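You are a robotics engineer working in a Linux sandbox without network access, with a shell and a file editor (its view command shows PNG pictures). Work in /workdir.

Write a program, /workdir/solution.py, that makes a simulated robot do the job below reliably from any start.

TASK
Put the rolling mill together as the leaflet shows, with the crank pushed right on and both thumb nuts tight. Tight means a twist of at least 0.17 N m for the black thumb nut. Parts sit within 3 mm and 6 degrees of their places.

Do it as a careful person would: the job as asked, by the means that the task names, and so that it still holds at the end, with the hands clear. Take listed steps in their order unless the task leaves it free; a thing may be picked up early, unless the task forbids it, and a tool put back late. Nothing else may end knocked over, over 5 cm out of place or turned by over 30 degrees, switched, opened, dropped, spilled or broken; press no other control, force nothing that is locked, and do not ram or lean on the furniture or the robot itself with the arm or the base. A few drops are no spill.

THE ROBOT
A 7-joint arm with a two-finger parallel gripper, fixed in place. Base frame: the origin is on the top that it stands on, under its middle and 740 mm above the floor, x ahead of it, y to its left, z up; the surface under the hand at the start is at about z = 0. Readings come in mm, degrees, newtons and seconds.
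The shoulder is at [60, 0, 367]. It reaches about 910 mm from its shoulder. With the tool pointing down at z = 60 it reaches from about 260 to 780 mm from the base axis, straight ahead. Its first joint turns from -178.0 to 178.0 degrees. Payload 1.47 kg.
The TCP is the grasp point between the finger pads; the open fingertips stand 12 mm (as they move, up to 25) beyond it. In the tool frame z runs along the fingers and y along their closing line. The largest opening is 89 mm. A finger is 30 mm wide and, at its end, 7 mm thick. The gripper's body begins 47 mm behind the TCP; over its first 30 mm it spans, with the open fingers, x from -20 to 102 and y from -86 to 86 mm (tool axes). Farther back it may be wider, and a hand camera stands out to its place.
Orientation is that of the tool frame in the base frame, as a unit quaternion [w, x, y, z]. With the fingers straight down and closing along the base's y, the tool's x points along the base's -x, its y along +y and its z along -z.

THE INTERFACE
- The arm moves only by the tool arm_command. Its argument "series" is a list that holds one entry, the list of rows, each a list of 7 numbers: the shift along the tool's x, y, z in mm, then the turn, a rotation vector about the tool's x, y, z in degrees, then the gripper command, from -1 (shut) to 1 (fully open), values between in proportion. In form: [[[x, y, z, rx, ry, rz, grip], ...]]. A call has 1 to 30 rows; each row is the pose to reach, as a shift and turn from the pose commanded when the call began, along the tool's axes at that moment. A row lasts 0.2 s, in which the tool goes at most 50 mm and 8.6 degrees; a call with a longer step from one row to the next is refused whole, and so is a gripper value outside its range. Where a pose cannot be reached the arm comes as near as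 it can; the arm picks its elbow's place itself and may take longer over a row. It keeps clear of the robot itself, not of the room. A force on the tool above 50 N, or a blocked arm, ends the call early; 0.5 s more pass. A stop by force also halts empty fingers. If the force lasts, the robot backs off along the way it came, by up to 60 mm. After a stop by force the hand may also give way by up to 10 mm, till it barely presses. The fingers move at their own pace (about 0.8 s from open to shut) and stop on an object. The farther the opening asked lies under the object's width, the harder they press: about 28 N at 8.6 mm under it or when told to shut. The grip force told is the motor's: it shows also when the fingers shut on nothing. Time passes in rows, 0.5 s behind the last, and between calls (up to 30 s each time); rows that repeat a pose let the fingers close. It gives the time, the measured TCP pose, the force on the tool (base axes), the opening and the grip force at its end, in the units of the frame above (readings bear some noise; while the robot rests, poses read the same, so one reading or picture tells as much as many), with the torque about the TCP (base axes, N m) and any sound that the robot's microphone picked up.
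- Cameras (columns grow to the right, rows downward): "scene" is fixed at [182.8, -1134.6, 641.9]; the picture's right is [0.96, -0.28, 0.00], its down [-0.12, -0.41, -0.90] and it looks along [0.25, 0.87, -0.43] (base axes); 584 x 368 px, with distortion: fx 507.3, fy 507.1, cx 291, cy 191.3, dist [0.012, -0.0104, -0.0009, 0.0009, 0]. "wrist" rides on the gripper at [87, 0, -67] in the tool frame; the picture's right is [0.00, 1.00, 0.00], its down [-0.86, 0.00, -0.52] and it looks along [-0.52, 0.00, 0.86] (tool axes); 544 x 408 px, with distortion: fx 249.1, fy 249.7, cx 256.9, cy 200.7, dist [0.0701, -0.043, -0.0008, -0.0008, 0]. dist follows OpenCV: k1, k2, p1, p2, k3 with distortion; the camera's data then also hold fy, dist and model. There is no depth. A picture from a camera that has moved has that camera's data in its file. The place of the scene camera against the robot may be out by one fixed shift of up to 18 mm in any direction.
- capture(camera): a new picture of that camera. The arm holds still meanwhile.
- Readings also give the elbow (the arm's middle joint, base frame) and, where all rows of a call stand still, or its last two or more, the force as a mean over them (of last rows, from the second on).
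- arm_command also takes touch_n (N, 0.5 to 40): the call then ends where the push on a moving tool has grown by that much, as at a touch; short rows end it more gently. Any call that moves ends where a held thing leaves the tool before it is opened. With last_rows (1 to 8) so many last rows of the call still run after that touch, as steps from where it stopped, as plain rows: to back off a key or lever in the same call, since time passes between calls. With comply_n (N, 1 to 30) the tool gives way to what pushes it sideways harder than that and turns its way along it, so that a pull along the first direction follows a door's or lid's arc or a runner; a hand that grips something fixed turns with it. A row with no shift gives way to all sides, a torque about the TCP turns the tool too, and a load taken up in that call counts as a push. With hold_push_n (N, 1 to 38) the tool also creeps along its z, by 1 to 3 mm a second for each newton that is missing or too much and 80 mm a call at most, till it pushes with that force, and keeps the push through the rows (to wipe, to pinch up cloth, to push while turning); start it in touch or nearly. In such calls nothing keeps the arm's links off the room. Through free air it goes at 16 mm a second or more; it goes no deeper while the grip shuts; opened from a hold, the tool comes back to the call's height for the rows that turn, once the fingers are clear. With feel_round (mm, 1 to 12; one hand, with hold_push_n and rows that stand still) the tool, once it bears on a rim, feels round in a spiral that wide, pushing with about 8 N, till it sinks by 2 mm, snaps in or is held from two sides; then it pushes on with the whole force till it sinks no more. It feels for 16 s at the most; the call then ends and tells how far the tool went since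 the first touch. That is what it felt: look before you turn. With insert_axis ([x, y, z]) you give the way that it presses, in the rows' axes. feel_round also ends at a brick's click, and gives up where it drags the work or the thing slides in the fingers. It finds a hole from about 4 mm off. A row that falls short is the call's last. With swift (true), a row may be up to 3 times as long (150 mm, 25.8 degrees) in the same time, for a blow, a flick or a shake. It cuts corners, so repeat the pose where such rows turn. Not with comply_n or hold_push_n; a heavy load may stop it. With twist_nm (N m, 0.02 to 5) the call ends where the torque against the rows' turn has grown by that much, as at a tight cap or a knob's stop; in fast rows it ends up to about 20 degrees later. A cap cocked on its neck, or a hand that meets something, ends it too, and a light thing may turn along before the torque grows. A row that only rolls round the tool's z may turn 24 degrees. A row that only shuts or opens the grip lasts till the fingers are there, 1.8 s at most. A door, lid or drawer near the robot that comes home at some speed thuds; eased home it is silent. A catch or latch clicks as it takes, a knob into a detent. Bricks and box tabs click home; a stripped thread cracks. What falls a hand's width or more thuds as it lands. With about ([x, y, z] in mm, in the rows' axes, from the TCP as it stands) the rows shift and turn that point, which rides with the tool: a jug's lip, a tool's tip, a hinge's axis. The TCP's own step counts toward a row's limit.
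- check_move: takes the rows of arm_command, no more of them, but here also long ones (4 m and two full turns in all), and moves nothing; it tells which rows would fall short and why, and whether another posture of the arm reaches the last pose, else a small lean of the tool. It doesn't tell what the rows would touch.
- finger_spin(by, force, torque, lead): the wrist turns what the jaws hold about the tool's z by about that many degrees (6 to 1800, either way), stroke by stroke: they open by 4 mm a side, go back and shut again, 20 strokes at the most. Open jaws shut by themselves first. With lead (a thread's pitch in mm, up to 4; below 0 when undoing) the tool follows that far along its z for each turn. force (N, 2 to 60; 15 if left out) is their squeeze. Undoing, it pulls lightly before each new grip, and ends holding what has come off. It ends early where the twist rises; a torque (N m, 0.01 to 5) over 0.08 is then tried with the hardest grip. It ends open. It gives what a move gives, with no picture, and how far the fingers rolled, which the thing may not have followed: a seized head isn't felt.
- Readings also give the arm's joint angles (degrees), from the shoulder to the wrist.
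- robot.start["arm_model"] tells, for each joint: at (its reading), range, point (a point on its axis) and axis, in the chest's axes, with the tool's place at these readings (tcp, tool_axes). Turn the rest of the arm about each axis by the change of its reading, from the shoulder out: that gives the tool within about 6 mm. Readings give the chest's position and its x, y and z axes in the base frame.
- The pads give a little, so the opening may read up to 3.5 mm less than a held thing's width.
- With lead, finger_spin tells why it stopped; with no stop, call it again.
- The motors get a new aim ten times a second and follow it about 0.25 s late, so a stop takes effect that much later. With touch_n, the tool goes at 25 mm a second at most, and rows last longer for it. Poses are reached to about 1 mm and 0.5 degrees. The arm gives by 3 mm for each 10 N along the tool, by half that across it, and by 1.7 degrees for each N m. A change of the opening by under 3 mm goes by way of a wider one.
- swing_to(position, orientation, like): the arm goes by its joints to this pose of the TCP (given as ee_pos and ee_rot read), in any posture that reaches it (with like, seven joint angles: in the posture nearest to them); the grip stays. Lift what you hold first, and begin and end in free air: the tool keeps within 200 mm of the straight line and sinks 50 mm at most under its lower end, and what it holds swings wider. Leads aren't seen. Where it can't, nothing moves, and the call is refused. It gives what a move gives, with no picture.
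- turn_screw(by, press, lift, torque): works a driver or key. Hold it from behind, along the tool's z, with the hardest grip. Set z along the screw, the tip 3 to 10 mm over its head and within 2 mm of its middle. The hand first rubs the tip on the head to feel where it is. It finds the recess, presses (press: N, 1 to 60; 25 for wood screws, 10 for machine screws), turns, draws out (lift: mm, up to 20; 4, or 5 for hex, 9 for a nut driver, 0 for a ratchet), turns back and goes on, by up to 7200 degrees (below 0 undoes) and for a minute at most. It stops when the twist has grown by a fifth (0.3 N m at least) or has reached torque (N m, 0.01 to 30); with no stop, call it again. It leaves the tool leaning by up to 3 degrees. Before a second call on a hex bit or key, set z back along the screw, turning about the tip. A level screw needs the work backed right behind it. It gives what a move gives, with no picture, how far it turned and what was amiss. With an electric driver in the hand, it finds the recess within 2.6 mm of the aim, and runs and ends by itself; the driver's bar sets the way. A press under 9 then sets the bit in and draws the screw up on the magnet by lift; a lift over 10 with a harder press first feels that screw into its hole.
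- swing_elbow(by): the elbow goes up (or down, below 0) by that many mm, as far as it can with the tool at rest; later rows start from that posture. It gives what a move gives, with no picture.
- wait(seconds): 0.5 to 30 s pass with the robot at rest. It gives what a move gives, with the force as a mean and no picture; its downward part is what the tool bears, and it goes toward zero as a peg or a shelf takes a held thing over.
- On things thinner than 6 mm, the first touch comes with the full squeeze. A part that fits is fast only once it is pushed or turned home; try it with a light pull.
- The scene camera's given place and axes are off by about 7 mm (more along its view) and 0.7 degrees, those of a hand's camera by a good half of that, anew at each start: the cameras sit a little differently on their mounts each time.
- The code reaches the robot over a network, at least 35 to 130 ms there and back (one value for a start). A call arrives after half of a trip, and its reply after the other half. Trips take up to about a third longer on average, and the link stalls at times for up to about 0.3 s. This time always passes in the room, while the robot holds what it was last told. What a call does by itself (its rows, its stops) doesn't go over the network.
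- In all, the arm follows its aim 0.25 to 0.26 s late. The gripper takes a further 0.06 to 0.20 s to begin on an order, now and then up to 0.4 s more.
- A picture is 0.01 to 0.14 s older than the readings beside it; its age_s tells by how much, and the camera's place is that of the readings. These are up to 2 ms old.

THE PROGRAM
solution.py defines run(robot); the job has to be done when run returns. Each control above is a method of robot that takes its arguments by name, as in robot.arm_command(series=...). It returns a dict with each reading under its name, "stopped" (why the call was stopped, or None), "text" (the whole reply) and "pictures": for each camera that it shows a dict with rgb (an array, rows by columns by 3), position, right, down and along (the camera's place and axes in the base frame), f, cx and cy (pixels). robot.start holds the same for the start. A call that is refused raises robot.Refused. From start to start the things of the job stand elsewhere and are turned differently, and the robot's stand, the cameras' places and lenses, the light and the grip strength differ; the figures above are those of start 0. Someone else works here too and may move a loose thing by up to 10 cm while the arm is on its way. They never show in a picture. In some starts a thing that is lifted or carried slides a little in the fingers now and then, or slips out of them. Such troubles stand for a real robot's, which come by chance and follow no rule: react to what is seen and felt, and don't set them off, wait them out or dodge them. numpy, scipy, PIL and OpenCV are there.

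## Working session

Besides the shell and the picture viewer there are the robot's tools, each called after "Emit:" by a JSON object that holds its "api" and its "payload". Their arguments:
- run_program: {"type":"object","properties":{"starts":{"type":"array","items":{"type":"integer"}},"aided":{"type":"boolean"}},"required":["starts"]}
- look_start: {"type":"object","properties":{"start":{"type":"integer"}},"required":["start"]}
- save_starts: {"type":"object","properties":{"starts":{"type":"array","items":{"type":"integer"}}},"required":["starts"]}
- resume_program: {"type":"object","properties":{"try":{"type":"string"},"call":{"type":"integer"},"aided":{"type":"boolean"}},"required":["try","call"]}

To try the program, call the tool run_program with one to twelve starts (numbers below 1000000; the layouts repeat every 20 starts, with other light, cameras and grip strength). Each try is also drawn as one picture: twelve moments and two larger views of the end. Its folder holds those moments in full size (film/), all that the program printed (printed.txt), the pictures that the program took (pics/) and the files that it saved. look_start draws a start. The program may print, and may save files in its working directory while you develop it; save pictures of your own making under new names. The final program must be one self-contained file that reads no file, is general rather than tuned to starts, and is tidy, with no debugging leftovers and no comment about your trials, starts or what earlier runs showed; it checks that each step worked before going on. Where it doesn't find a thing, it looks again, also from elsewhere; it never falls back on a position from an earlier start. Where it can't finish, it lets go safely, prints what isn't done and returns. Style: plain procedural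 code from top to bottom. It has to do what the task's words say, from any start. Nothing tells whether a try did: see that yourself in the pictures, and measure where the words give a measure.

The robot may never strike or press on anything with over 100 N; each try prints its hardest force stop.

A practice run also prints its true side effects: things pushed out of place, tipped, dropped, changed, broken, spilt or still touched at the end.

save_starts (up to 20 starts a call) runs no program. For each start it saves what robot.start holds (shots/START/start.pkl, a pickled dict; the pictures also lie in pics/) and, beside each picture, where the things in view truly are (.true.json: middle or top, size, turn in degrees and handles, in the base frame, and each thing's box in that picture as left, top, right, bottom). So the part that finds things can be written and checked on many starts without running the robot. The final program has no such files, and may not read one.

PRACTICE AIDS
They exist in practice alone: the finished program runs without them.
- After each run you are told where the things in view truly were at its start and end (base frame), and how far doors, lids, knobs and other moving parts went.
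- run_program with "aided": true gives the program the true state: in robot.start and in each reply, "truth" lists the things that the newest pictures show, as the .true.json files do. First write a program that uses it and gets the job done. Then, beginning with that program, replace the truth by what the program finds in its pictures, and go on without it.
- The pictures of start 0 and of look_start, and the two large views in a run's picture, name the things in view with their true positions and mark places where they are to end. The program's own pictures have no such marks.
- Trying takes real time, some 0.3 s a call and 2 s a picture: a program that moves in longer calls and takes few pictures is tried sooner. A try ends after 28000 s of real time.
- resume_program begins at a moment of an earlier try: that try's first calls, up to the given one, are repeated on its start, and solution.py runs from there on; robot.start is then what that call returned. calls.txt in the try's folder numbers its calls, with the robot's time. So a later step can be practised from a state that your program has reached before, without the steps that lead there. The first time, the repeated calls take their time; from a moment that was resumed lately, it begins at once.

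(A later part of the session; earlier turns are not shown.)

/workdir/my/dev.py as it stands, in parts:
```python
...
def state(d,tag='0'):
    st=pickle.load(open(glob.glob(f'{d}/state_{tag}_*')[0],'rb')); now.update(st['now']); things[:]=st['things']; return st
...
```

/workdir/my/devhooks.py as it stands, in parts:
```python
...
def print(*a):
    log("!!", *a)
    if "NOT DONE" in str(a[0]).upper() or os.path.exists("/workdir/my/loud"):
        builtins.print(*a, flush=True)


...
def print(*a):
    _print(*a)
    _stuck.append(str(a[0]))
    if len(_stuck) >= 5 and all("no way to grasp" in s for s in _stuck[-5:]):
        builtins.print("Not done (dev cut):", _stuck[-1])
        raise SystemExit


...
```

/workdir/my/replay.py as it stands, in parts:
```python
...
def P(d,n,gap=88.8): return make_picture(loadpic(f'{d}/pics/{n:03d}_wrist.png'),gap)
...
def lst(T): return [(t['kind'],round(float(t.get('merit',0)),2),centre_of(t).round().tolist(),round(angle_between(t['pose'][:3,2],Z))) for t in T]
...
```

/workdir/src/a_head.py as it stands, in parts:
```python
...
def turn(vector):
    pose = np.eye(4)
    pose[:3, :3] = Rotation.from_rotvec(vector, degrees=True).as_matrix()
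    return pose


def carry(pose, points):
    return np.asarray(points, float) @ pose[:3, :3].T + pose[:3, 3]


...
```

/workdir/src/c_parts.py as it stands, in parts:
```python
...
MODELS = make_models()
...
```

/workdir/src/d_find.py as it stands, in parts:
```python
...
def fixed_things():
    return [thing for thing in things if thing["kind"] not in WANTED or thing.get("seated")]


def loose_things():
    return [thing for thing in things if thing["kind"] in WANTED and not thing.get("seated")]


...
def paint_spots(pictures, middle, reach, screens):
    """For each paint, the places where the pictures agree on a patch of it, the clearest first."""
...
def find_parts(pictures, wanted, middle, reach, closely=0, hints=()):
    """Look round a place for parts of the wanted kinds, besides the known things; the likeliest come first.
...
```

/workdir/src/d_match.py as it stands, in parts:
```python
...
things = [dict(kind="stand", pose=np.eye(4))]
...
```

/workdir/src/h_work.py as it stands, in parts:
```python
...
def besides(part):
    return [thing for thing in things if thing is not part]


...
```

```bash
cd /workdir && tail -60 runs/046_start188/log.txt | cut -c1-230; ls runs/046_start188 | grep state
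```

```text
  sits [ 0.1 -0.5  0.8] 1.6
  sits [0. 0. 0.] 0.0
 bearing aside=False cost 1.3 lean 9 call 181 t=320
  confirm flat=True merit 0.81 moved 0.5 [0.5 1.2] tilt 0
  grasp off [-0.9  0.6 -0.6] gap 24.0 of 24 force [ 0.3  -0.4   0.35]
  closed 0.71 [-0.1  0.2 -0. ] 0.0
  grip 0.67 drop 0  
  frame merit 0.80 moved [-0.3 -0.2] -0.1
   firm [-0.2 -0.2] -0.0
  insert off [-0.8  0.5  0.1] True force [0.4 0.3 3. ] gap 24.0
  after merit 0.74 True
  sits [-1.1 -0.1  0.2] 0.8
  sits [0. 0. 0.] 0.0
 grooved roller aside=False cost 2.0 lean 20 call 198 t=343
  confirm flat=True merit 0.71 moved 0.3 [0.3 0.5] tilt 180
  grasp off [ 1.1 -0.5  0.7] gap 28.9 of 30 force [-1.01  1.14  0.67]
  closed 0.60 [-0.8  0.3  0. ] 0.0
  STRESS high [376.  83. 210.]
!! grooved roller: it slipped in the fingers or out of them
   tray 1.9 0.65
   tray 1.77 0.61
  look 6 grooved roller [410. 132.  25.] [('', 0.26, [375.0, 132.0, 30.0], 6)]
  leads grooved roller [(0.32, [466.0, 372.0, 50.0], 0), (0.25, [114.0, -100.0, 12.0], 0), (0.25, [482.0, 272.0, 12.0], 0), (0.25, [522.0, 306.0, 24.0], 5)]
   tray 0.85 0.46
  look 3 grooved roller [466. 372.  50.] []
   tray 1.26 0.64
  look 3 grooved roller [ 114. -100.   12.] []
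   tray 0.97 0.56
  look 3 grooved roller [482. 272.  12.] []
   tray 1.21 0.5
  look 3 grooved roller [522. 306.  24.] []
  leads grooved roller [(0.3, [722.0, 104.0, 28.0], 0), (0.29, [782.0, 184.0, 28.0], 0), (0.28, [642.0, 436.0, 12.0], 0), (0.27, [622.0, 368.0, 12.0], 0)]
   tray 1.07 0.74
  look 3 grooved roller [722. 104.  28.] []
   tray 0.8 0.71
  look 3 grooved roller [782. 184.  28.] []
   tray 0.8 0.55
  look 3 grooved roller [642. 436.  12.] []
   tray 1.28 0.55
  look 3 grooved roller [622. 368.  12.] []
  leads grooved roller [(0.21, [766.0, 264.0, 28.0], 0), (0.2, [710.0, 172.0, 12.0], 0), (0.19, [586.0, 156.0, 50.0], 0), (0.19, [346.0, 172.0, 50.0], 0)]
   tray 0.96 0.64
  look 3 grooved roller [766. 264.  28.] []
   tray 0.91 0.62
  look 3 grooved roller [710. 172.  12.] []
   tray 1.35 0.71
  look 3 grooved roller [586. 156.  50.] []
   tray 1.12 0.6
   tray 0.66 0.62
  look 3 grooved roller [346. 172.  50.] []
  leads grooved roller [(0.29, [290.0, -272.0, 12.0], 0), (0.16, [658.0, 76.0, 50.0], 0), (0.08, [546.0, -24.0, 28.0], 0), (0.07, [234.0, -12.0, 12.0], 0)]
   tray 1.3 0.63
  look 3 grooved roller [ 290. -272.   12.] []
   tray 1.17 0.79
  look 3 grooved roller [658.  76.  50.] []
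   tray 0.66 0.66
  look 3 grooved roller [546. -24.  28.] []
   tray 1.57 0.69
  look 3 grooved roller [234. -12.  12.] []
!! Not done: grooved roller, pressure block, pressure block, guard, plate, nut, nut, gear, gear, handle, crank (the grooved roller couldn't be fitted)
state_0_38.pkl
state_1_99.pkl
state_2_119.pkl
state_3_163.pkl
state_4_181.pkl
state_5_198.pkl
state_end_387.pkl
```

```bash
cd /workdir && cat runs/046_start176/log.txt | cut -c1-200 | head -110; cat my/show.py my/notes.py
```

```text
frame [474.7 -24.7] 146.9 merit 0.80 easel 0.76 mount [-1.8  1.5 -2.9] [0.   0.41 0.12] white [1.04 1.   0.94]
found ease 0.76 roll 0.64 gear 0.59 nut 0.92 nut 0.92 plat 0.85 pres 0.82 bear 0.80 bear 0.80 gear 0.74 gear 0.73 long 0.72 hand 0.69 bear 0.67 groo 0.66 cran 0.60 guar 0.85? pres 0.77? bear 0.74?
 bearing aside=False cost 0.5 lean 0 call 35 t=50
  confirm flat=True merit 0.82 moved 0.1 [0.1 0.4] tilt 0
  grasp off [-0.5  0.1 -0.6] gap 23.9 of 24 force [0.09 0.06 0.12]
  closed 0.66 [ 0.2  0.2 -0. ] 0.1
  grip 0.71 drop 0  
  frame merit 0.81 moved [ 0.2 -0.1] -0.0
   firm [ 0.2 -0.1] -0.0
  insert off [ 0.5 -0.4  0.1] True force [0.5 0.6 1.3] gap 23.9
  after merit 0.68 True
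  sits [-0.2  0.  -0.1] 1.4
  sits [0. 0. 0.] 0.0
 bearing aside=False cost 0.5 lean 0 call 53 t=108
  confirm flat=True merit 0.84 moved 0.6 [0.6 0.3] tilt 0
  grasp off [ 0.  -0.1  0.2] gap 24.0 of 24 force [-0.15 -0.12  0.  ]
  closed 0.79 [0.  0.1 0. ] 0.1
  STRESS high [540. -42. 213.]
!! bearing: it slipped in the fingers or out of them
   tray 1.89 0.72
   tray 1.0 0.68
  look 6 bearing [481. -31.  25.] []
 bearing aside=False cost 4.6 lean 1 call 79 t=149
  confirm flat=True merit 0.77 moved 0.7 [0.7 1.3] tilt 0
  grasp off [-0.1 -0.1 -0.2] gap 24.0 of 24 force [ 0.07 -0.25  0.06]
  closed 0.68 [-0.2  0.2  0. ] 0.1
!! bearing: it slipped in the fingers or out of them
   tray 1.04 0.68
  look 6 bearing [ 245. -473.   25.] [('', 0.8, [248.0, -460.0, 15.0], 0), ('', 0.77, [281.0, -398.0, 12.0], 90)]
   stale [('pressure block', [452.0, -275.0, 11.0]), ('bearing', [281.0, -398.0, 12.0])]
  look 3 bearing [ 248. -460.   15.] [('', 0.8, [248.0, -460.0, 16.0], 0), ('', 0.78, [282.0, -398.0, 12.0], 90)]
   stale [('bearing', [281.0, -398.0, 12.0])]
 bearing aside=False cost 0.5 lean 0 call 104 t=195
  confirm flat=True merit 0.81 moved 0.4 [0.4 0.3] tilt 0
  grasp off [-0.2  0.3  0.3] gap 24.1 of 24 force [-0.03  0.03 -0.01]
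  closed 0.74 [0.6 0.2 0. ] 0.1
  grip 0.76 drop 0  
  frame merit 0.79 moved [-0.3  0.1] 0.1
   firm [-0.3  0. ] 0.0
  insert off [-0.6 -0.4 -0. ] True force [-0.1 -0.9  1.5] gap 24.1
  after merit 0.79 True
  sits [ 1.3  0.  -0.5] 3.0
  sits [ 0. -0.  0.] 0.0
 long roller aside=False cost 1.8 lean 21 call 122 t=228
  confirm flat=True merit 0.71 moved 0.7 [0.7 0.4] tilt 9
  grasp off [-0.  -0.  -0.1] gap 29.1 of 30 force [ 0.19 -0.34  0.47]
  closed 0.53 [ 0.   0.1 -0. ] 0.0
  STRESS high [ 300. -110.  204.]
!! long roller: it slipped in the fingers or out of them
  SWUNG [  -4.  -26.   -1.  164.   -0.   42. -108.] [ -79.    3.    2.  153.   50.   73. -158.] [ -68.    2.   -9.  153.   50.   74. -158.] None
   tray 2.61 0.7
   tray 0.65 0.68
  look 6 long roller [355. -86.  25.] [('guar', 0.89, [154.0, -225.0, 14.0], 90), ('', 0.7, [321.0, -87.0, 23.0], 20), ('bear', 0.32, [441.0, -6.0, 95.0], 173)]
   stale [('guard', [155.0, -225.0, 13.0]), ('pressure block', [452.0, -275.0, 11.0])]
   tray 0.94 0.71
  look 3 long roller [321. -87.  23.] [('', 0.72, [321.0, -87.0, 23.0], 17)]
 long roller aside=False cost 1.5 lean 13 call 149 t=293
  confirm flat=True merit 0.72 moved 1.1 [1.1 0.7] tilt 17
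  grasp off [ 0.  -0.4  0.3] gap 29.6 of 30 force [-0.05 -0.07  0.36]
  closed 0.58 [-0.   0.1  0. ] 0.1
  grip 0.57 drop 0  
  frame merit 0.78 moved [0.  0.2] 0.0
   firm [0.  0.1] 0.0
  insert off [-0.4 -0.3  1.1] True force [-0.5  0.8  0.8] gap 29.6
  after merit 0.78 True
  sits [-0.4 -0.2 -1.1] 0.5
  sits [ 0. -0.  0.] 0.0
  look 3 bearing [ 282. -398.   12.] [('', 0.8, [282.0, -398.0, 12.0], 90)]
 bearing aside=True cost 8.4 lean 40 call 174 t=337
  confirm flat=True merit 0.82 moved 0.6 [0.6 0.5] tilt 90
  grasp off [ 0.2 -0.6 -0.7] gap 34.0 of 34 force [0.1  0.06 0.1 ]
  closed 0.77 [-0.4  0.1 -0. ] 0.0
  grip 0.83 drop 0  
  put down short -0.5 True force [ 0.9 -0.2  0.3] tilt 0
 bearing aside=False cost 0.5 lean 0 call 192 t=369
  confirm flat=True merit 0.84 moved 1.0 [1.  0.3] tilt 0
  grasp off [-0.1  0.2 -0.4] gap 24.0 of 24 force [0.27 0.16 0.49]
  closed 0.78 [0.4 0.1 0. ] 0.0
  grip 0.74 drop 0  
  frame merit 0.77 moved [0.2 0.1] -0.1
   firm [0.1 0.1] -0.0
  insert off [-0.5 -0.1 -0.4] True force [0.4 0.4 1.3] gap 24.0
  after merit 0.85 True
  sits [-0.5 -0.1  0.1] 1.1
  sits [-0.  0.  0.] 0.0
  leads bearing [(0.19, [19.0, 223.0, 12.0], 0), (0.16, [243.0, 575.0, 12.0], 0), (0.13, [79.0, 471.0, 50.0], 0), (0.13, [59.0, 499.0, 12.0], 0)]
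  look 3 bearing [ 19. 223.  12.] []
  look 3 bearing [243. 575.  12.] [('', 0.26, [208.0, 541.0, 14.0], 90), ('', 0.25, [290.0, 625.0, 15.0], 91)]
  look 3 bearing [ 79. 471.  50.] [('', 0.28, [89.0, 414.0, 23.0], 170)]
  look 3 bearing [ 59. 499.  12.] [('', 0.25, [88.0, 422.0, 22.0], 89)]
  leads bearing [(0.44, [175.0, 247.0, 12.0], 0), (0.39, [246.0, 589.0, 39.0], 88), (0.3, [315.0, 351.0, 12.0], 0), (0.29, [257.0, 599.0, 13.0], 90)]
  look 3 bearing [175. 247.  12.] []
  look 3 bearing [246. 589.  39.] [('', 0.25, [283.0, 644.0, 25.0], 91), ('', 0.19, [299.0, 656.0, 14.0], 96)]
  look 3 bearing [315. 351.  12.] []
  look 3 bearing [257. 599.  13.] [('', 0.38, [243.0, 614.0, 19.0], 92), ('', 0.36, [285.0, 651.0, 25.0], 160), ('', 0.32, [239.0, 598.0, 28.0], 91)]
  look 3 bearing [243. 614.  19.] [('', 0.34, [199.0, 691.0, 13.0], 90), ('', 0.26, [317.0, 672.0, 26.0], 163)]
  leads bearing [(0.22, [115.0, 207.0, 12.0], 0), (0.13, [247.0, 295.0, 12.0], 0), (0.09, [19.0, 367.0, 28.0], 0), (0.06, [911.0, 111.0, 12.0], 0)]
  look 3 bearing [115. 207.  12.] []
  look 3 bearing [247. 295.  12.] []
  look 3 bearing [ 19. 367.  28.] []
  DRIFT [ 23.  76. -16.  57. -84.  24. 121.] [ 41.  87. -52.  63. -24.   6.  96.]
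  look 3 bearing [911. 111.  12.] []
  leads bearing [(0.17, [147.0, 487.0, 12.0], 0), (0.16, [79.0, 399.0, 50.0], 0), (0.14, [371.0, 391.0, 12.0], 0), (0.1, [91.0, 535.0, 28.0], 0)]
  look 3 bearing [147. 487.  12.] [('', 0.41, [143.0, 496.0, 19.0], 95), ('', 0.23, [88.0, 480.0, 15.0], 95)]
 bearing aside=True cost 10.7 lean 38 call 369 t=626
  confirm flat=False merit 0.30 moved 10.3 [12.4  5.4] tilt 98
!! bearing: it doesn't lie as it seemed to
  look 3 bearing [143. 496.  19.] [('', 0.33, [150.0, 488.0, 14.0], 169), ('', 0.26, [134.0, 480.0, 19.0], 77), ('', 0.24, [195.0, 568.0, 25.0], 160)]
  leads bearing [(0.24, [67.0, 231.0, 50.0], 0), (0.11, [187.0, 519.0, 12.0], 0), (0.08, [35.0, 587.0, 50.0], 0), (0.07, [695.0, 107.0, 28.0], 0)]
  look 3 bearing [ 67. 231.  50.] []
import sys,cv2,numpy as np,glob
d=sys.argv[1]; ids=sys.argv[2].split(','); cols=int(sys.argv[3]) if len(sys.argv)>3 else 3; sc=float(sys.argv[4]) if len(sys.argv)>4 else 0.75
ims=[]
for i in ids:
    f=glob.glob(f'{d}/pics/{int(i):03d}_wrist.png')
    if not f: print('no',i); continue
    im=cv2.imread(f[0]); im=cv2.resize(im,None,fx=sc,fy=sc,interpolation=cv2.INTER_AREA); cv2.putText(im,i,(5,18),0,0.6,(0,255,255),2); ims.append(im)
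while len(ims)%cols: ims.append(ims[0]*0)
cv2.imwrite('my/t.png',np.vstack([np.hstack(ims[i:i+cols]) for i in range(0,len(ims),cols)]))
"""usage: notes.py rundir regex cols  -> montage of noted pictures with overlays"""
exec(open('my/dev.py').read())
import re
def notes(d,pat='.'): 
    return [(f,pickle.load(open(f,'rb'))) for f in sorted(glob.glob(d+'/note_*.pkl')) if re.search(pat,f.split('/')[-1])]
def use(n):
    now['mount']=n['mount']; now['white']=n['white']; things[:]=n['things']; return n['picture']
def draw(im,p,kind,T,col,sc,off,screens=()):
    q=dict(p,free=np.ones_like(p['free']))
    _,uv,_,_=outline(MODELS[kind],T,q,500,screens)
    for u in (uv-off+.5)*sc-.5: cv2.circle(im,(int(round(u[0])),int(round(u[1]))),1,col,-1)
if __name__=='__main__':
    ims=[]; ov=len(sys.argv)<5
    for f,n in notes(sys.argv[1],sys.argv[2]):
        p=use(n); off=np.array([117,60]); sc=400/280
        im=p['rgb'][60:340,117:397,::-1]; im=cv2.resize(((im/255.)**.75*255).astype(np.uint8),None,fx=sc,fy=sc,interpolation=cv2.INTER_CUBIC)
        if ov and n['held']: draw(im,p,n['held']['kind'],n['tool']@n['held']['grip'],(0,255,0),sc,off)
        im=np.ascontiguousarray(im[::-1,::-1]); cv2.putText(im,f.split('/')[-1][5:-4],(4,14),0,.5,(0,255,255),1); ims.append(im)
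    mont(ims,'my/t.png',int(sys.argv[3]))
```

```bash
cd /workdir && ls runs/046_start176 | grep hunt; ls runs/046_start188 | grep hunt; ls runs/046_start176/pics | grep wrist | head -60 | tr '\n' ' '; echo; ls runs/046_start188/pics | grep wrist | sed -n '50,80p' | tr '\n' ' '; cat my/replay.py
```

```text
note_0079_hunt.pkl
note_0100_hunt.pkl
note_0145_hunt.pkl
note_0063_hunt.pkl
note_0140_hunt.pkl
note_0222_hunt.pkl
000_wrist.json 000_wrist.png 005_wrist.json 005_wrist.png 007_wrist.json 007_wrist.png 009_wrist.json 009_wrist.png 012_wrist.json 012_wrist.png 014_wrist.json 014_wrist.png 016_wrist.json 016_wrist.png 019_wrist.json 019_wrist.png 021_wrist.json 021_wrist.png 025_wrist.json 025_wrist.png 028_wrist.json 028_wrist.png 030_wrist.json 030_wrist.png 032_wrist.json 032_wrist.png 035_wrist.json 035_wrist.png 037_wrist.json 037_wrist.png 040_wrist.json 040_wrist.png 042_wrist.json 042_wrist.png 047_wrist.json 047_wrist.png 052_wrist.json 052_wrist.png 058_wrist.json 058_wrist.png 064_wrist.json 064_wrist.png 069_wrist.json 069_wrist.png 074_wrist.json 074_wrist.png 083_wrist.json 083_wrist.png 088_wrist.json 088_wrist.png 093_wrist.json 093_wrist.png 095_wrist.json 095_wrist.png 100_wrist.json 100_wrist.png 105_wrist.json 105_wrist.png 112_wrist.json 112_wrist.png 
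081_wrist.png 088_wrist.json 088_wrist.png 092_wrist.json 092_wrist.png 096_wrist.json 096_wrist.png 103_wrist.json 103_wrist.png 107_wrist.json 107_wrist.png 113_wrist.json 113_wrist.png 119_wrist.json 119_wrist.png 124_wrist.json 124_wrist.png 129_wrist.json 129_wrist.png 135_wrist.json 135_wrist.png 141_wrist.json 141_wrist.png 146_wrist.json 146_wrist.png 150_wrist.json 150_wrist.png 158_wrist.json 158_wrist.png 160_wrist.json 160_wrist.png """Replay of the survey on the recorded pictures of a run: replay_survey(dir) -> things, mount; P(dir, n, gap)."""
exec(open('my/dev.py').read())
import os
def P(d,n,gap=88.8): return make_picture(loadpic(f'{d}/pics/{n:03d}_wrist.png'),gap)
def ids(d): return sorted(int(f.split('/')[-1].split('_')[0]) for f in glob.glob(d+'/pics/*wrist.png'))
def replay_survey(d,skip=1,fresh=False):
    g=globals(); cache=f'my/cache_{d.split("/")[-1]}_{skip}.pkl'
    if os.path.exists(cache) and not fresh:
        st=pickle.load(open(cache,'rb')); things[:]=st['things']; now.update(st['now']); return
    q=ids(d)[skip:]; keep={k:g[k] for k in ('snap','travel','straight','stand_by','look_at','posture_at')}
    def snap_():
        p=P(d,q.pop(0)); now['tool']=now['aim']=p['told']@inverse(LENS_ON_TOOL); return p
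    g.update(snap=snap_,travel=lambda *a,**k:0,straight=lambda *a,**k:0,stand_by=lambda:0,look_at=lambda *a,**k:snap_(),posture_at=lambda *a:0)
    now.update(aim=np.eye(4),tool=np.eye(4)); now.setdefault('ahead',0); now.setdefault('mount',np.eye(4))

    try: survey()
    finally: g.update(keep); print('next pic',q[0])
    for t in things: t['views']=[]
    pickle.dump(dict(things=things,now={k:now[k] for k in ('mount','white','ahead')}),open(cache,'wb'))
def seat_all(n):
    for s in STEPS[:n]:
        l=[t for t in loose_things() if t['kind']==s['kind']]
        if l: things[:]=besides(l[0])
        things.append(dict(kind=s['kind'],pose=shift(z=-6*(s['kind']=='nut'))@seat_of(s),seated=True,sure=True,merit=1))
def lst(T): return [(t['kind'],round(float(t.get('merit',0)),2),centre_of(t).round().tolist(),round(angle_between(t['pose'][:3,2],Z))) for t in T]
slim=lambda x:0
```

```bash
cd /workdir && python3 - <<'E'
import glob
for d in ('runs/046_start176','runs/046_start188'):
    print(sorted(int(f.split('/')[-1].split('_')[0]) for f in glob.glob(d+'/pics/*wrist.png')))
E
grep -n "capture" runs/046_start176/trace.txt | cut -d' ' -f1 | cut -d: -f2 | head -30 | tr '\n' ' '; echo;  grep -n "capture" runs/046_start188/trace.txt | cut -d' ' -f1 | cut -d: -f2 | sed -n '40,70p' | tr '\n' ' '
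```

```text
[0, 5, 7, 9, 12, 14, 16, 19, 21, 25, 28, 30, 32, 35, 37, 40, 42, 47, 52, 58, 64, 69, 74, 83, 88, 93, 95, 100, 105, 112, 114, 116, 119, 122, 124, 129, 133, 139, 144, 150, 155, 162, 164, 167, 170, 173, 175, 180, 185, 190, 196, 200, 202, 207, 211, 217, 226, 230, 236, 241, 244, 246, 248, 250, 253, 255, 257, 260, 262, 266, 269, 273, 275, 277, 279, 283, 285, 287, 289, 291, 293, 295, 297, 299, 301, 303, 308, 312, 316, 318, 323, 325, 329, 331, 333, 335, 340, 342, 344, 346, 348, 350, 352, 354, 356, 358, 360, 365, 367, 372, 377, 381, 384, 386, 388, 390, 392, 394, 396, 398, 400, 402, 406, 408, 412, 416, 418, 422, 424, 426, 428, 430, 432, 434, 437, 439, 443, 445, 449, 451, 455, 457, 461, 463, 465, 467, 469, 471, 473, 475, 477, 479, 481, 485, 487, 491, 494, 498, 500, 504, 508, 511, 514, 516, 518, 520, 522, 524, 527, 529, 531, 533, 535, 537, 539, 541, 543, 545, 547, 552, 554, 556, 558, 563, 565, 570, 572]
[0, 6, 8, 11, 13, 15, 17, 20, 22, 26, 28, 31, 35, 38, 40, 43, 45, 51, 56, 66, 69, 71, 76, 79, 81, 88, 92, 96, 103, 107, 113, 119, 124, 129, 135, 141, 146, 150, 158, 160, 162, 164, 167, 169, 175, 179, 185, 190, 195, 199, 204, 210, 213, 217, 223, 228, 232, 237, 246, 249, 252, 254, 256, 258, 260, 263, 265, 267, 269, 272, 274, 280, 282, 286, 288, 291, 293, 296, 298, 300, 302, 304, 306, 308, 310, 313, 315, 317, 321, 323, 325, 330, 334, 337, 339, 342, 346, 348, 350, 352, 354, 356, 358, 362, 366, 368, 370, 372, 374, 377, 380, 383, 385, 387, 389, 391, 393, 395, 397, 399, 401, 403, 406, 409, 413, 415, 419, 421, 425, 427]
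4 6 8 10 12 14 16 18 21 23 25 27 29 31 33 35 39 43 48 53 57 61 69 73 77 79 83 87 93 95 
138 140 142 144 149 153 158 163 167 171 176 181 184 188 193 198 202 206 215 218 220 222 224 226 228 230 232 234 236 239 241 
```

```bash
cd /workdir && python3 my/show.py runs/046_start176 83,88,93,95 2 1.0 && cp my/t.png my/t2.png && python3 my/show.py runs/046_start188 246,249,252,254 2 1.0
```

```text
(no output)
```

View /workdir/my/t2.png

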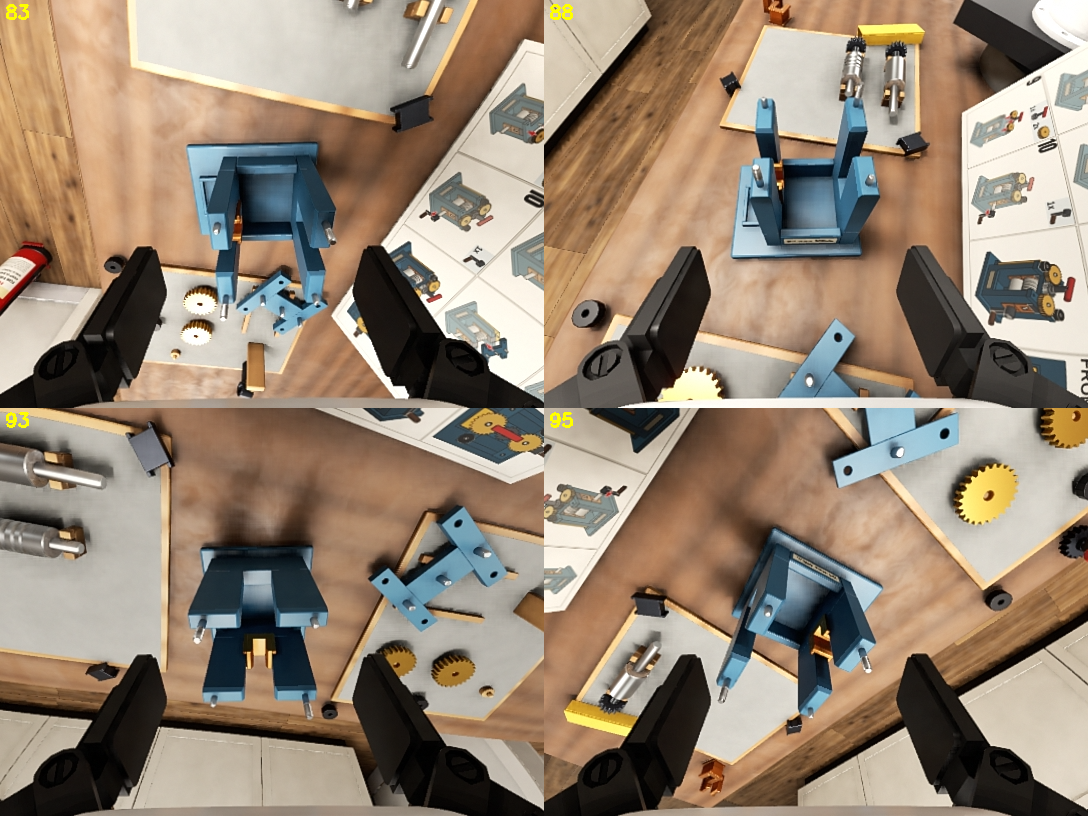

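View /workdir/my/t.png

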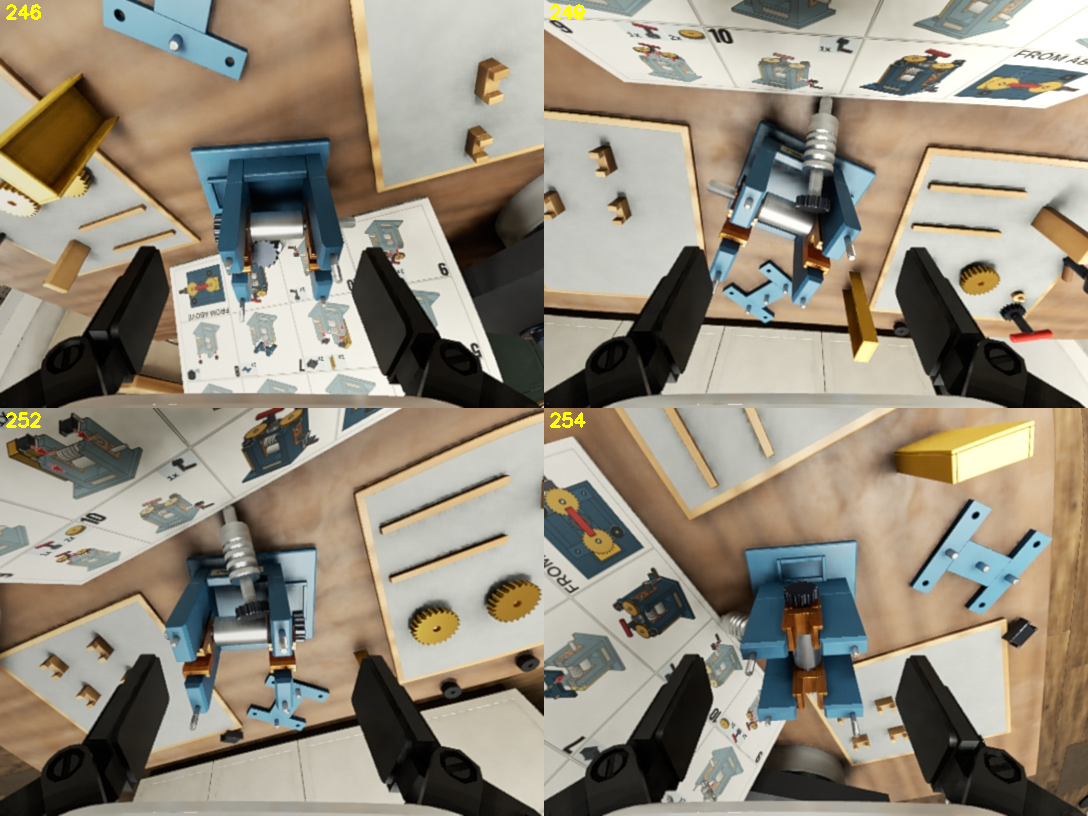

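```bash
cd /workdir && cat src/d_match.py; cat src/c_parts.py | head -110
```

```text
# ---------------------------------------------------------------- matching

things = [dict(kind="stand", pose=np.eye(4))]


def shades(picture):
    if "shades" not in picture:
        picture["shades"] = cv2.GaussianBlur((picture["rgb"] / np.float32(255)) ** np.float32(0.8), (0, 0), 0.6)
    return picture["shades"]


def grain(picture):
    """The direction of the edge at each pixel, as a complex number of twice its angle; near 0 where there is none."""
    if "grain" not in picture:
        slope = (cv2.Sobel(shades(picture), -1, 1, 0) + 1j * cv2.Sobel(shades(picture), -1, 0, 1)) / 8
        field = (slope ** 2).sum(2) / ((np.abs(slope) ** 2).sum(2) + 0.03 ** 2)
        picture["grain"] = (field * picture["free"]).astype(np.complex64)
    return picture["grain"]


def centre_of(thing):
    return carry(thing["pose"], MODELS[thing["kind"]]["middle"])


def screened(points, eye, screens):
    """Which points are hidden from an eye by other things."""
    behind = np.zeros(len(points), bool)
    for thing in screens:
        model, back = MODELS[thing["kind"]], inverse(thing["pose"])
        rays, to_thing = unit(points - eye), centre_of(thing) - eye
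        near = np.flatnonzero(to_thing @ to_thing - (rays @ to_thing) ** 2 < model["radius"] ** 2)
        if len(near):
            behind[near] |= hidden(model["solids"], carry(back, points[near]), carry(back, eye))
    return behind


def outline(model, pose, picture, most, screens=()):
    """Some of the model's edge points that a picture shows, their pixels, and the way across each edge."""
    eye = eye_of(picture)
    local = carry(inverse(pose), eye) - model["middle"]
    span = np.linalg.norm(local)
    key = (*np.round(local / span * 12).tolist(), round(np.log(span) * 4))
    if key not in model["sights"]:
        model["sights"][key] = edges_in_sight(model, local + model["middle"]).astype(np.int16)
    seen = model["sights"][key]
    seen = seen[np.linspace(0, len(seen) - 1, min(most, len(seen))).astype(int)]
    points = carry(pose, model["points"][seen])
    pixels, ahead = project(picture, np.stack([points, points + model["tangents"][seen] @ pose[:3, :3].T]))
    keep = in_view(picture, pixels) & ~screened(points, eye, screens) & (np.abs(ahead - pixels).max(1) * span > 60)
    return model["points"][seen[keep]], pixels[keep], unit(ahead - pixels)[keep, ::-1] * (1, -1), keep.mean()


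def nearest_edges(picture, pixels, across, spread):
    """How far along each given direction the nearest clear edge lies, and how clear it is."""
    steps = np.arange(-2 * spread - 2, 2 * spread + 2.01, 0.5)
    line = pixels[:, None] + steps[:, None] * across[:, None]
    before, profile, after = [sample(shades(picture), line + k * across[:, None, ::-1] * (1, -1), cv2.INTER_CUBIC)
                              for k in (-1, 0, 1)]
    profile = (before + profile + after) / 3
    slope = np.linalg.norm(profile[:, 2:] - profile[:, :-2], axis=2)
    slope *= slope > 0.6 * np.linalg.norm(after - before, axis=2)[:, 1:-1]
    a, b, c = slope[:, :-2], slope[:, 1:-1], slope[:, 2:]
    merit = ((b >= a) & (b > c)) * np.minimum(b, 0.15) * np.exp(-0.5 * (steps[2:-2] / spread) ** 2)
    best = merit.argmax(1)
    a, b, c, merit = (v[np.arange(len(pixels)), best] for v in (a, b, c, merit))
    offset = steps[2:-2][best] + 0.25 * (a - c) / np.minimum(a - 2 * b + c, -1e-9)
    return offset * (merit > 0), np.clip((b - 0.015) / 0.05, 0, 1) * (merit > 0)


LOOSE = np.array([20, 20, 20, 15, 15, 15.0])
ON_TABLE = np.array([20, 20, 0, 0, 0, 15.0])


def refine(kind, pose, pictures, play=LOOSE, spreads=(2.5, 1.5, 1, 1), screens=(), calibrate=False, most=300, axes=np.eye(3)):
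    """Draw a model's edges onto those of the pictures. Play is how far the pose may give, along and
    about the axes; with calibrate the camera's seat on the hand gives too."""
    model = MODELS[kind]
    play = np.r_[play, np.array([8, 8, 8, 1, 1, 1.0]) * calibrate]
    free, gone = np.flatnonzero(play), np.zeros(12)

    def changed(step):
        middle = carry(pose, model["middle"])
        return (shift(*(middle + axes @ step[:3])) @ turn(axes @ step[3:6]) @ shift(*-middle) @ pose,
                now["mount"] @ shift(*step[6:9]) @ turn(step[9:]))

    for spread in spreads:
        trials = [changed(0.1 * np.eye(12)[k]) for k in free]
        rates, offsets, weights = [np.zeros((0, len(free)))], [[]], [[]]
        for picture in pictures:
            points, pixels, across, _ = outline(model, pose, picture, most, screens)
            if len(points) > 5:
                offset, clear = nearest_edges(picture, pixels, across, spread)
                moved = np.array([project(picture, carry(p, points), m) for p, m in trials])
                rates.append(10 * np.sum((moved - pixels) * across, 2).T)
                offsets.append(offset)
                weights.append(clear)
        rates, offsets, weights = np.vstack(rates), np.concatenate(offsets), np.concatenate(weights)
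        step, pull = np.zeros(12), 4 / play[free] ** 2
        for k in range(6):
            trust = weights / (1 + ((offsets - rates @ step[free]) / (spread * max(0.5, 1.1 - 0.2 * k))) ** 2)
            step[free] = np.linalg.solve(rates.T @ (rates * trust[:, None]) + np.diag(pull + 0.05),
                                         rates.T @ (trust * offsets) - pull * gone[free])
        pose, now["mount"] = changed(step)
        gone += step
    return pose


def agreement(kind, pose, pictures, screens=(), least=0.6):
    """The share of a model's edges that the pictures bear out, from 0 to 1; less if they show under a least part of it."""
    found, total = 0, 0
    for picture in pictures:
        points, pixels, across, share = outline(MODELS[kind], pose, picture, 300, screens)
        if len(points) > 5:
            offset, clear = nearest_edges(picture, pixels, across, 1)
            found += share * np.mean(clear * np.exp(-0.5 * (offset / 0.8) ** 2))
            total += share
    return found / max(total, least)


def proof(kind, pose, pictures, screens, bar=0.35):
    """How much of the pictures a model explains: each patch along its edges counts once, by how far its match lies above a bar."""
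    model, total = MODELS[kind], 0
    for picture in pictures:
        points, pixels, across, _ = outline(model, pose, picture, 1500, screens)
        if len(points) > 5:
            offset, clear = nearest_edges(picture, pixels, across, 1)
            match = clear * np.exp(-0.5 * offset ** 2)
            size = max(2, 2 * picture["focus"][0] / np.linalg.norm(eye_of(picture) - carry(pose, model["middle"])))
            patches, order = np.round((pixels + across * (offset * (match > 0.3))[:, None]) / size), np.argsort(-match)
            total += size * np.sum(match[order][np.unique(patches[order], axis=0, return_index=True)[1]] - bar)
    return total


def yellow_within(kind, pose, pictures):
    """By how many pixels the yellow ones outnumber the others within a model's silhouette."""
    total = 0
    for picture in pictures:
        mask = np.zeros_like(picture["free"])
        for solid in MODELS[kind]["solids"]:
            corners = np.round(16 * project(picture, carry(pose, solid["corners"]))).astype(np.int32)
            cv2.fillConvexPoly(mask, cv2.convexHull(corners), 1, shift=4)
        layers = paints(picture)[mask & picture["free"] > 0][:, [PAINTS.index("yellow"), PAINTS.index("bronze")]]
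        total += np.sum(np.minimum(layers.sum(1) / 255, 1) - 0.5)
    return total


def search(kind, place, pictures, rests, floors, reach, pitch):
    """The best pose for each way to lie, among all turns and shifts that bring the model's paint near a place."""
    model = MODELS[kind]
    spot, grid = model["core"].mean(0), np.arange(-reach, reach + 0.1, pitch)
    arm = np.linalg.norm((model["corners"] - spot)[:, :2], axis=1).max()
    blurs = [max(0.1, 0.4 * pitch * p["focus"][0] / np.linalg.norm(eye_of(p) - place) - 0.5) for p in pictures]
    fields = [cv2.GaussianBlur(np.dstack([grain(p).real, grain(p).imag]), (0, 0), blur).view(np.complex64)[..., 0]
              for p, blur in zip(pictures, blurs)]
    results = []
    for rest in rests:
        rest = shift(z=-carry(rest, model["corners"])[:, 2].min()) @ rest
        misses = np.abs(floors + carry(rest, spot)[2] - place[2])
        feet = floors[misses < misses.min() + 25]
        shifts = np.array(list(itertools.product(grid, grid, feet - feet[0])))
        rest = shift(*-carry(rest, spot)[:2], feet[0]) @ rest
        period = model["period"] if abs(rest[2, 2]) > 0.999 else 360
        yaws = np.linspace(0, period, int(np.radians(period) * max(arm, 25) / pitch / 1.6) + 1, endpoint=False)
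        poses = [shift(*place[:2]) @ turn(Z * yaw) @ rest for yaw in yaws]
        scores = np.zeros((len(poses), len(shifts)), np.float32)
        for picture, field in zip(pictures, fields):
            middle = carry(poses[0], spot)
            moves = np.round(project(picture, middle + shifts) - project(picture, middle)).astype(int) @ (1, field.shape[1])
            for k, pose in enumerate(poses):
                _, pixels, across, share = outline(model, pose, picture, 70)
                if len(pixels):
                    cells = np.round(pixels).astype(int) @ (1, field.shape[1])
                    wanted = ((across @ (1, -1j)) ** 2).astype(np.complex64)
                    scores[k] += (field.take(moves[:, None] + cells, mode="clip") @ wanted).real * share / len(cells)
        k, j = np.unravel_index(scores.argmax(), scores.shape)
        results.append((scores[k, j] / len(pictures), shift(*shifts[j]) @ poses[k]))
    return sorted(results, key=lambda result: -result[0])


def best_views(pictures, point, count, screens=()):
    """The nearest pictures in which a point is in plain view."""
    around = point + np.array([(0, 0, 0), (15, 0, 0), (-15, 0, 0), (0, 15, 0), (0, -15, 0)])
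    clear = [p for p in pictures if np.mean(in_view(p, project(p, around)) & ~screened(around, eye_of(p), screens)) > 0.7]
    return sorted(clear, key=lambda p: np.linalg.norm(eye_of(p) - point))[:count]


def vote(pictures, middle, reach, height, pitch, screens=()):
    """A level grid of points and, for each paint, how well all the pictures that see a point agree on it."""
    steps = np.arange(-reach, reach + 0.1, pitch)
    grid = np.stack(np.meshgrid(middle[0] + steps, middle[1] + steps, height, indexing="ij"), -1)[:, :, 0]
    total, count = np.zeros(grid.shape[:2] + (len(PAINTS),)), np.zeros(grid.shape[:2])
    for picture in pictures:
        pixels = project(picture, grid)
        seen = in_view(picture, pixels)
        seen[seen] = ~screened(grid[seen], eye_of(picture), screens)
        total += sample(paints(picture), pixels, cv2.INTER_NEAREST) * seen[..., None] / 255
        count += seen
    return grid, total / np.maximum(count, min(len(pictures), 2.5))[..., None]


# ------------------------------------------------------------------- parts

BOTH = (1, -1)
FULL_OPENING = 89.0
STAND_OFF = 77
LENS_ON_TOOL = shift(86.5, 0, -68) @ turn(Y * -31.1) @ turn(Z * 90)


def frame_solids():
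    solids = [box(-86.5, 57.3, -61.3, 61.3, 0, 12.2), box(-77.2, -73.7, -23, 23, 12.2, 19), box(-53, -49.5, -23, 23, 12.2, 19)]
    for a in BOTH:
        solids += [box(32 * a, 47.8 * a, -13.7, 13.7, 12.2, 50), box(-32, 32, 40.8 * a, 49.8 * a, 12.2, 38.7),
                   box(-77.2, -49.5, 23 * a, 26.5 * a, 12.2, 19)]
        for b in BOTH:
            post = [oblong(32 * a, 47.8 * a, 13.7 * b, 49.8 * b, z) for z in (12.2, 122.1)]
            top = 148.4 if a == b else 134.6
            solids += [loft(post + [oblong(33.9 * a, 45.9 * a, 15.6 * b, 49.8 * b, 126)]),
                       rod("z", 40 * a, 40 * b, [(126, 2.65), (top, 2.65)], 12)]
    return solids


def flanges(height):
    return [box(8.95 * a, 11.85 * a, 12.9 * b, 16.8 * b, 0, height) for a in BOTH for b in BOTH]


def bearing_solids():
    cheeks = [loft([oblong(-11.85, 11.85, inner * b, 12.9 * b, z) for inner, z in ((6.55, 0), (6.55, 27.3), (8.95, 31))])
              for b in BOTH]
    return [box(-11.85, 11.85, -6.55, 6.55, 0, 9.4)] + cheeks + flanges(31)


def roller_solids(end, lands):
    return [rod("x", 0, 0, [(-64, 16), (-54, 16)]), rod("x", 0, 0, [(-54, 5.9), (end, 5.9)], 12)] + [
        rod("x", 0, 0, [(a, 14.9), (b, 14.9)]) for a, b in lands]


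def make_models():
    """Each kind of thing with its paint, the ways it may lie, and the turn about z that leaves it alike."""
    on_x, on_y, over = [turn(Y * 90 * a) for a in BOTH], [turn(X * 90 * a) for a in BOTH], turn(X * 180)
    stand = [box(-140, 140, -130, 220, 70, 100), rod("z", 0, 0, [(0, 125), (70, 125)], 12), rod("z", 60, 0, [(100, 64), (420, 64)], 12),
             rod("z", -100, 165, [(100, 40), (700, 40)], 12)]
    easel = loft([oblong(-210, 210, 0, 193, 0), oblong(-210, 210, 0, 193, 4), oblong(-210, 210, 150, 156, 270)])
    cradles = [box(35.5 * a, 44.5 * a, y + 6.5 * b, y + 13.5 * b, 8, 30) for a in BOTH for b in BOTH for y in (35, 100)]
    rests = [box(-120, -5, y - 4, y + 4, 8, 16) for y in (40, 100)] + [rod("z", x, y, [(8, 9), (16, 9)], 12)
                                                                       for x, y in ((85, -75), (0, -40), (-85, -40))]
    rests += [box(29, 41, 56, 84, 8, 80), rod("x", 70, 66.6, [(41, 5), (67, 5)], 12), rod("z", 85, -75, [(16, 3), (24, 3)], 12)]
    lands = [(-27, -20.5), (-14.5, -9.8), (-5.2, 0.1), (3.2, 7.3), (9.8, 27)]
    guard = [box(-9.25, -6.95, -22, 22, 0, 108), box(-6.95, 9.25, -19.7, 19.7, 105.7, 107.85)]
    guard += [box(-6.95, 9.25, 19.7 * b, 22 * b, 0, 108) for b in BOTH]
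    plate = [box(-29, 29, -18, 18, 0, 10)] + [box(29 * a, 51 * a, -51, 51, 0, 10) for a in BOTH]
    plate += [rod("z", x, 0, [(10, 3.9), (23.5, 3.9)], 12) for x in (-40, 0, 40)]
    plate_holes = [rod("z", 40 * a, 40 * b, [(0, 3.5), (10, 3.5)], 12) for a in BOTH for b in BOTH]
    tee = [rod("x", 0, 46.1, [(-27.9, 6), (27.9, 6)], 16), rod("z", 0, 0, [(10, 7.2), (42, 7.2)], 12)]
    crank = [rod("x", 0, 0, [(-12.35, 11), (12.35, 11)]), box(-5.5, 1.5, -5.4, 5.4, -47, -9),
             rod("x", 0, -39.7, [(1.5, 6.9), (36.5, 6.9)], 12)]
    bores = [rod("x", 0, 0, [(0, 6.3), (12.35 * a, 6.3)], 12) for a in BOTH]
    nut = [rod("z", 0, 0, [(5.5, 12.2), (15, 12.2)]), rod("z", 0, 0, [(0, 5.5), (5.5, 5.5)], 12)]
    return {
        "frame": make_model(frame_solids(), spacing=3, paint="blue", painted=15),
        "stand": make_model(stand, spacing=5),
        "leaflet": make_model([loft([oblong(-210, 210, 0, 4, 4), oblong(-210, 210, 150, 154, 268)])], spacing=6),
        "easel": make_model([easel], spacing=6),
        "roller tray": make_model([box(-130, 130, -145, 145, 0, 8)] + cradles, [box(-123, 123, -138, 138, 0, 8)], spacing=4),
        "gear tray": make_model([box(-135, 135, -145, 145, 0, 8)] + rests, [box(-128, 128, -138, 138, 0, 8)], spacing=4),
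        "plate": make_model(plate, plate_holes, spacing=2, paint="blue", painted=3, period=180, falls=[turn(X * 165), on_x[0], on_y[0]]),
        "guard": make_model(guard, spacing=2, paint="yellow", painted=4, falls=on_x + on_y + [over]),
        "gear": make_model([rod("z", 0, 0, [(0, 24), (10, 24)], 36)], [rod("z", 0, 0, [(0, 4.3), (10, 4.3)], 12)],
                           cog(24, 22.6, 25.5), paint="yellow", period=15),
        "handle": make_model(tee + [rod("z", 0, 0, [(0, 16), (10, 16)])], (), tee + cog(16, 14.6, 17.5),
                             paint="red", period=180, falls=[turn(X * 103)]),
        "long roller": make_model(roller_solids(80, [(-27, 27)]), paint="dark"),
        "long shaft": make_model([rod("x", 0, 0, [(56, 5.9), (80, 5.9)], 12)]),
        "grooved roller": make_model(roller_solids(52, lands), paint="dark"),
        "crank": make_model(crank, bores, paint="dark", falls=[turn(X * 96 * a) for a in BOTH] + [turn(Y * -80)]),
        "bearing": make_model(bearing_solids(), paint="bronze", painted=3, period=180, falls=[on_x[0], on_y[0], over]),
        "pressure block": make_model([box(-11.85, 11.85, -12.9, 12.9, 0, 12)] + flanges(12), paint="dark", period=180,
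                                     falls=[on_x[0], on_y[0]]),
        "nut": make_model(nut, [rod("z", 0, 0, [(5, 3), (15, 3)], 12)], paint="dark", period=0,
                          falls=[turn(Y * 50), on_x[0], over]),
    }


MODELS = make_models()


def fingertip(gap):
    """How far the fingertips stand beyond the TCP."""
    return np.sqrt(55 ** 2 - (gap / 2 - 9) ** 2) - 30


def finger_solids(gap):
    tip, side = fingertip(gap), gap / 2
    solids = []
    for b in BOTH:
        solids += [loft([oblong(-15, 15, side * b, (side + thick) * b, tip - back) for thick, back in ((7, 0), (13, 17), (13, 38))]),
                   loft([oblong(-17, 17, side * b, (side + 14) * b, tip - 38), oblong(-19, 19, side * b, (0.75 * side + 54) * b, tip - 61),
                         oblong(-19, 19, 0, 60 * b, -100)])]
    return solids


PALM = [loft([oblong(-20, 20, -50, 50, -47), oblong(-34, 34, -50, 50, -110)]), box(58, 103, -23, 23, -115, -56),
        box(-56, -30, -22, 22, -118, -68), box(-40, 62, -42, 42, -190, -108), box(20, 29, -23, 23, -110, -47)]


@functools.cache
def hand_model(gap):
    return make_model(finger_solids(gap) + PALM, spacing=1.6)
```

```bash
cd /workdir && export OMP_NUM_THREADS=1 OPENBLAS_NUM_THREADS=1 && cat > my/r188.py <<'E'
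exec(open('my/replay.py').read())
import time
d='runs/046_start188'
state(d,'5')
part=[t for t in loose_things() if t['kind']=='grooved roller'][0]
things[:]=besides(part)
views=[P(d,n) for n in (246,249,252,254)]
place=np.array([410,132,25.])
print(lst(things))
keep=list(things)
for name,angles in (('18',(18,)),('18,36,54',(18,36,54)),('20,42',(20,42))):
    def leanings(kind):
        model, rests = MODELS[kind], []
        for rest in model["rests"]:
            upright = abs(rest[2, 2]) > 0.999
            sides = range(0, max(1, model["period"]) if upright else 360, 60 if upright else 90)
            if 'roller' in kind: sides=(90,270)
            rests += [rest] + [turn(carry(turn(Z * side), X * a)) @ rest for side in sides for a in angles]
        return rests
    things[:]=keep
    t=time.time(); f=find_parts(views,['grooved roller'],place,240,6); print(name,lst(f),time.time()-t)
    if f and f[0]['merit']>.45: best=f[0]
print(len(leanings('grooved roller')), MODELS['grooved roller']['rests'],MODELS['grooved roller']['period'])
screens=[t for t in fixed_things() if 'tray' not in t['kind']]
print([(round(float(a),2),b.tolist()) for a,b in paint_spots(views,place,240,screens)['dark'][:12]])
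E
python3 my/r188.py; sed -n 1,200p src/b_solid.py | grep -n "rests" 
```

```text
[('stand', 0.0, [0.0, 45.0, 350.0], 0), ('frame', 0.0, [406.0, 128.0, 74.0], 0), ('easel', 0.71, [278.0, 292.0, 135.0], 0), ('roller tray', 0.67, [282.0, -107.0, 15.0], 0), ('gear tray', 0.63, [652.0, 271.0, 40.0], 0), ('plate', 0.85, [523.0, -33.0, 12.0], 0), ('nut', 0.8, [735.0, 94.0, 7.0], 2), ('nut', 0.78, [797.0, 176.0, 6.0], 1), ('pressure block', 0.76, [250.0, -253.0, 14.0], 5), ('gear', 0.67, [680.0, 243.0, 21.0], 0), ('gear', 0.64, [621.0, 182.0, 21.0], 1), ('guard', 0.61, [590.0, 87.0, 54.0], 0), ('crank', 0.58, [745.0, 354.0, 37.0], 0), ('handle', 0.57, [800.0, 261.0, 33.0], 0), ('bearing', 0.72, [429.0, 139.0, 66.0], 0), ('bearing', 0.74, [357.0, 104.0, 66.0], 0), ('pressure block', 0.71, [466.0, -144.0, 11.0], 14), ('long roller', 0.55, [386.0, 118.0, 66.0], 180), ('bearing', 0.69, [429.0, 139.0, 97.0], 0), ('bearing', 0.71, [357.0, 104.0, 97.0], 0)]
18 [] 6.306779623031616
18,36,54 [('grooved roller', 0.64, [370.0, 186.0, 44.0], 44)] 11.799705505371094
20,42 [('grooved roller', 0.31, [358.0, 183.0, 61.0], 157)] 9.029066562652588
5 [array([[1., 0., 0., 0.],
       [0., 1., 0., 0.],
       [0., 0., 1., 0.],
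       [0., 0., 0., 1.]])] 360
[(0.66, [410.0, 132.0, 28.0]), (0.61, [394.0, 168.0, 100.0]), (0.32, [390.0, 296.0, 50.0]), (0.3, [554.0, 12.0, 12.0]), (0.29, [374.0, 268.0, 28.0]), (0.29, [454.0, -84.0, 50.0]), (0.28, [486.0, 120.0, 12.0]), (0.27, [346.0, 164.0, 12.0]), (0.26, [386.0, 204.0, 100.0]), (0.25, [422.0, 200.0, 28.0]), (0.24, [594.0, 176.0, 12.0]), (0.24, [430.0, 328.0, 28.0])]
95:                paint=paint, period=period, rests=[np.eye(4), *falls])
```

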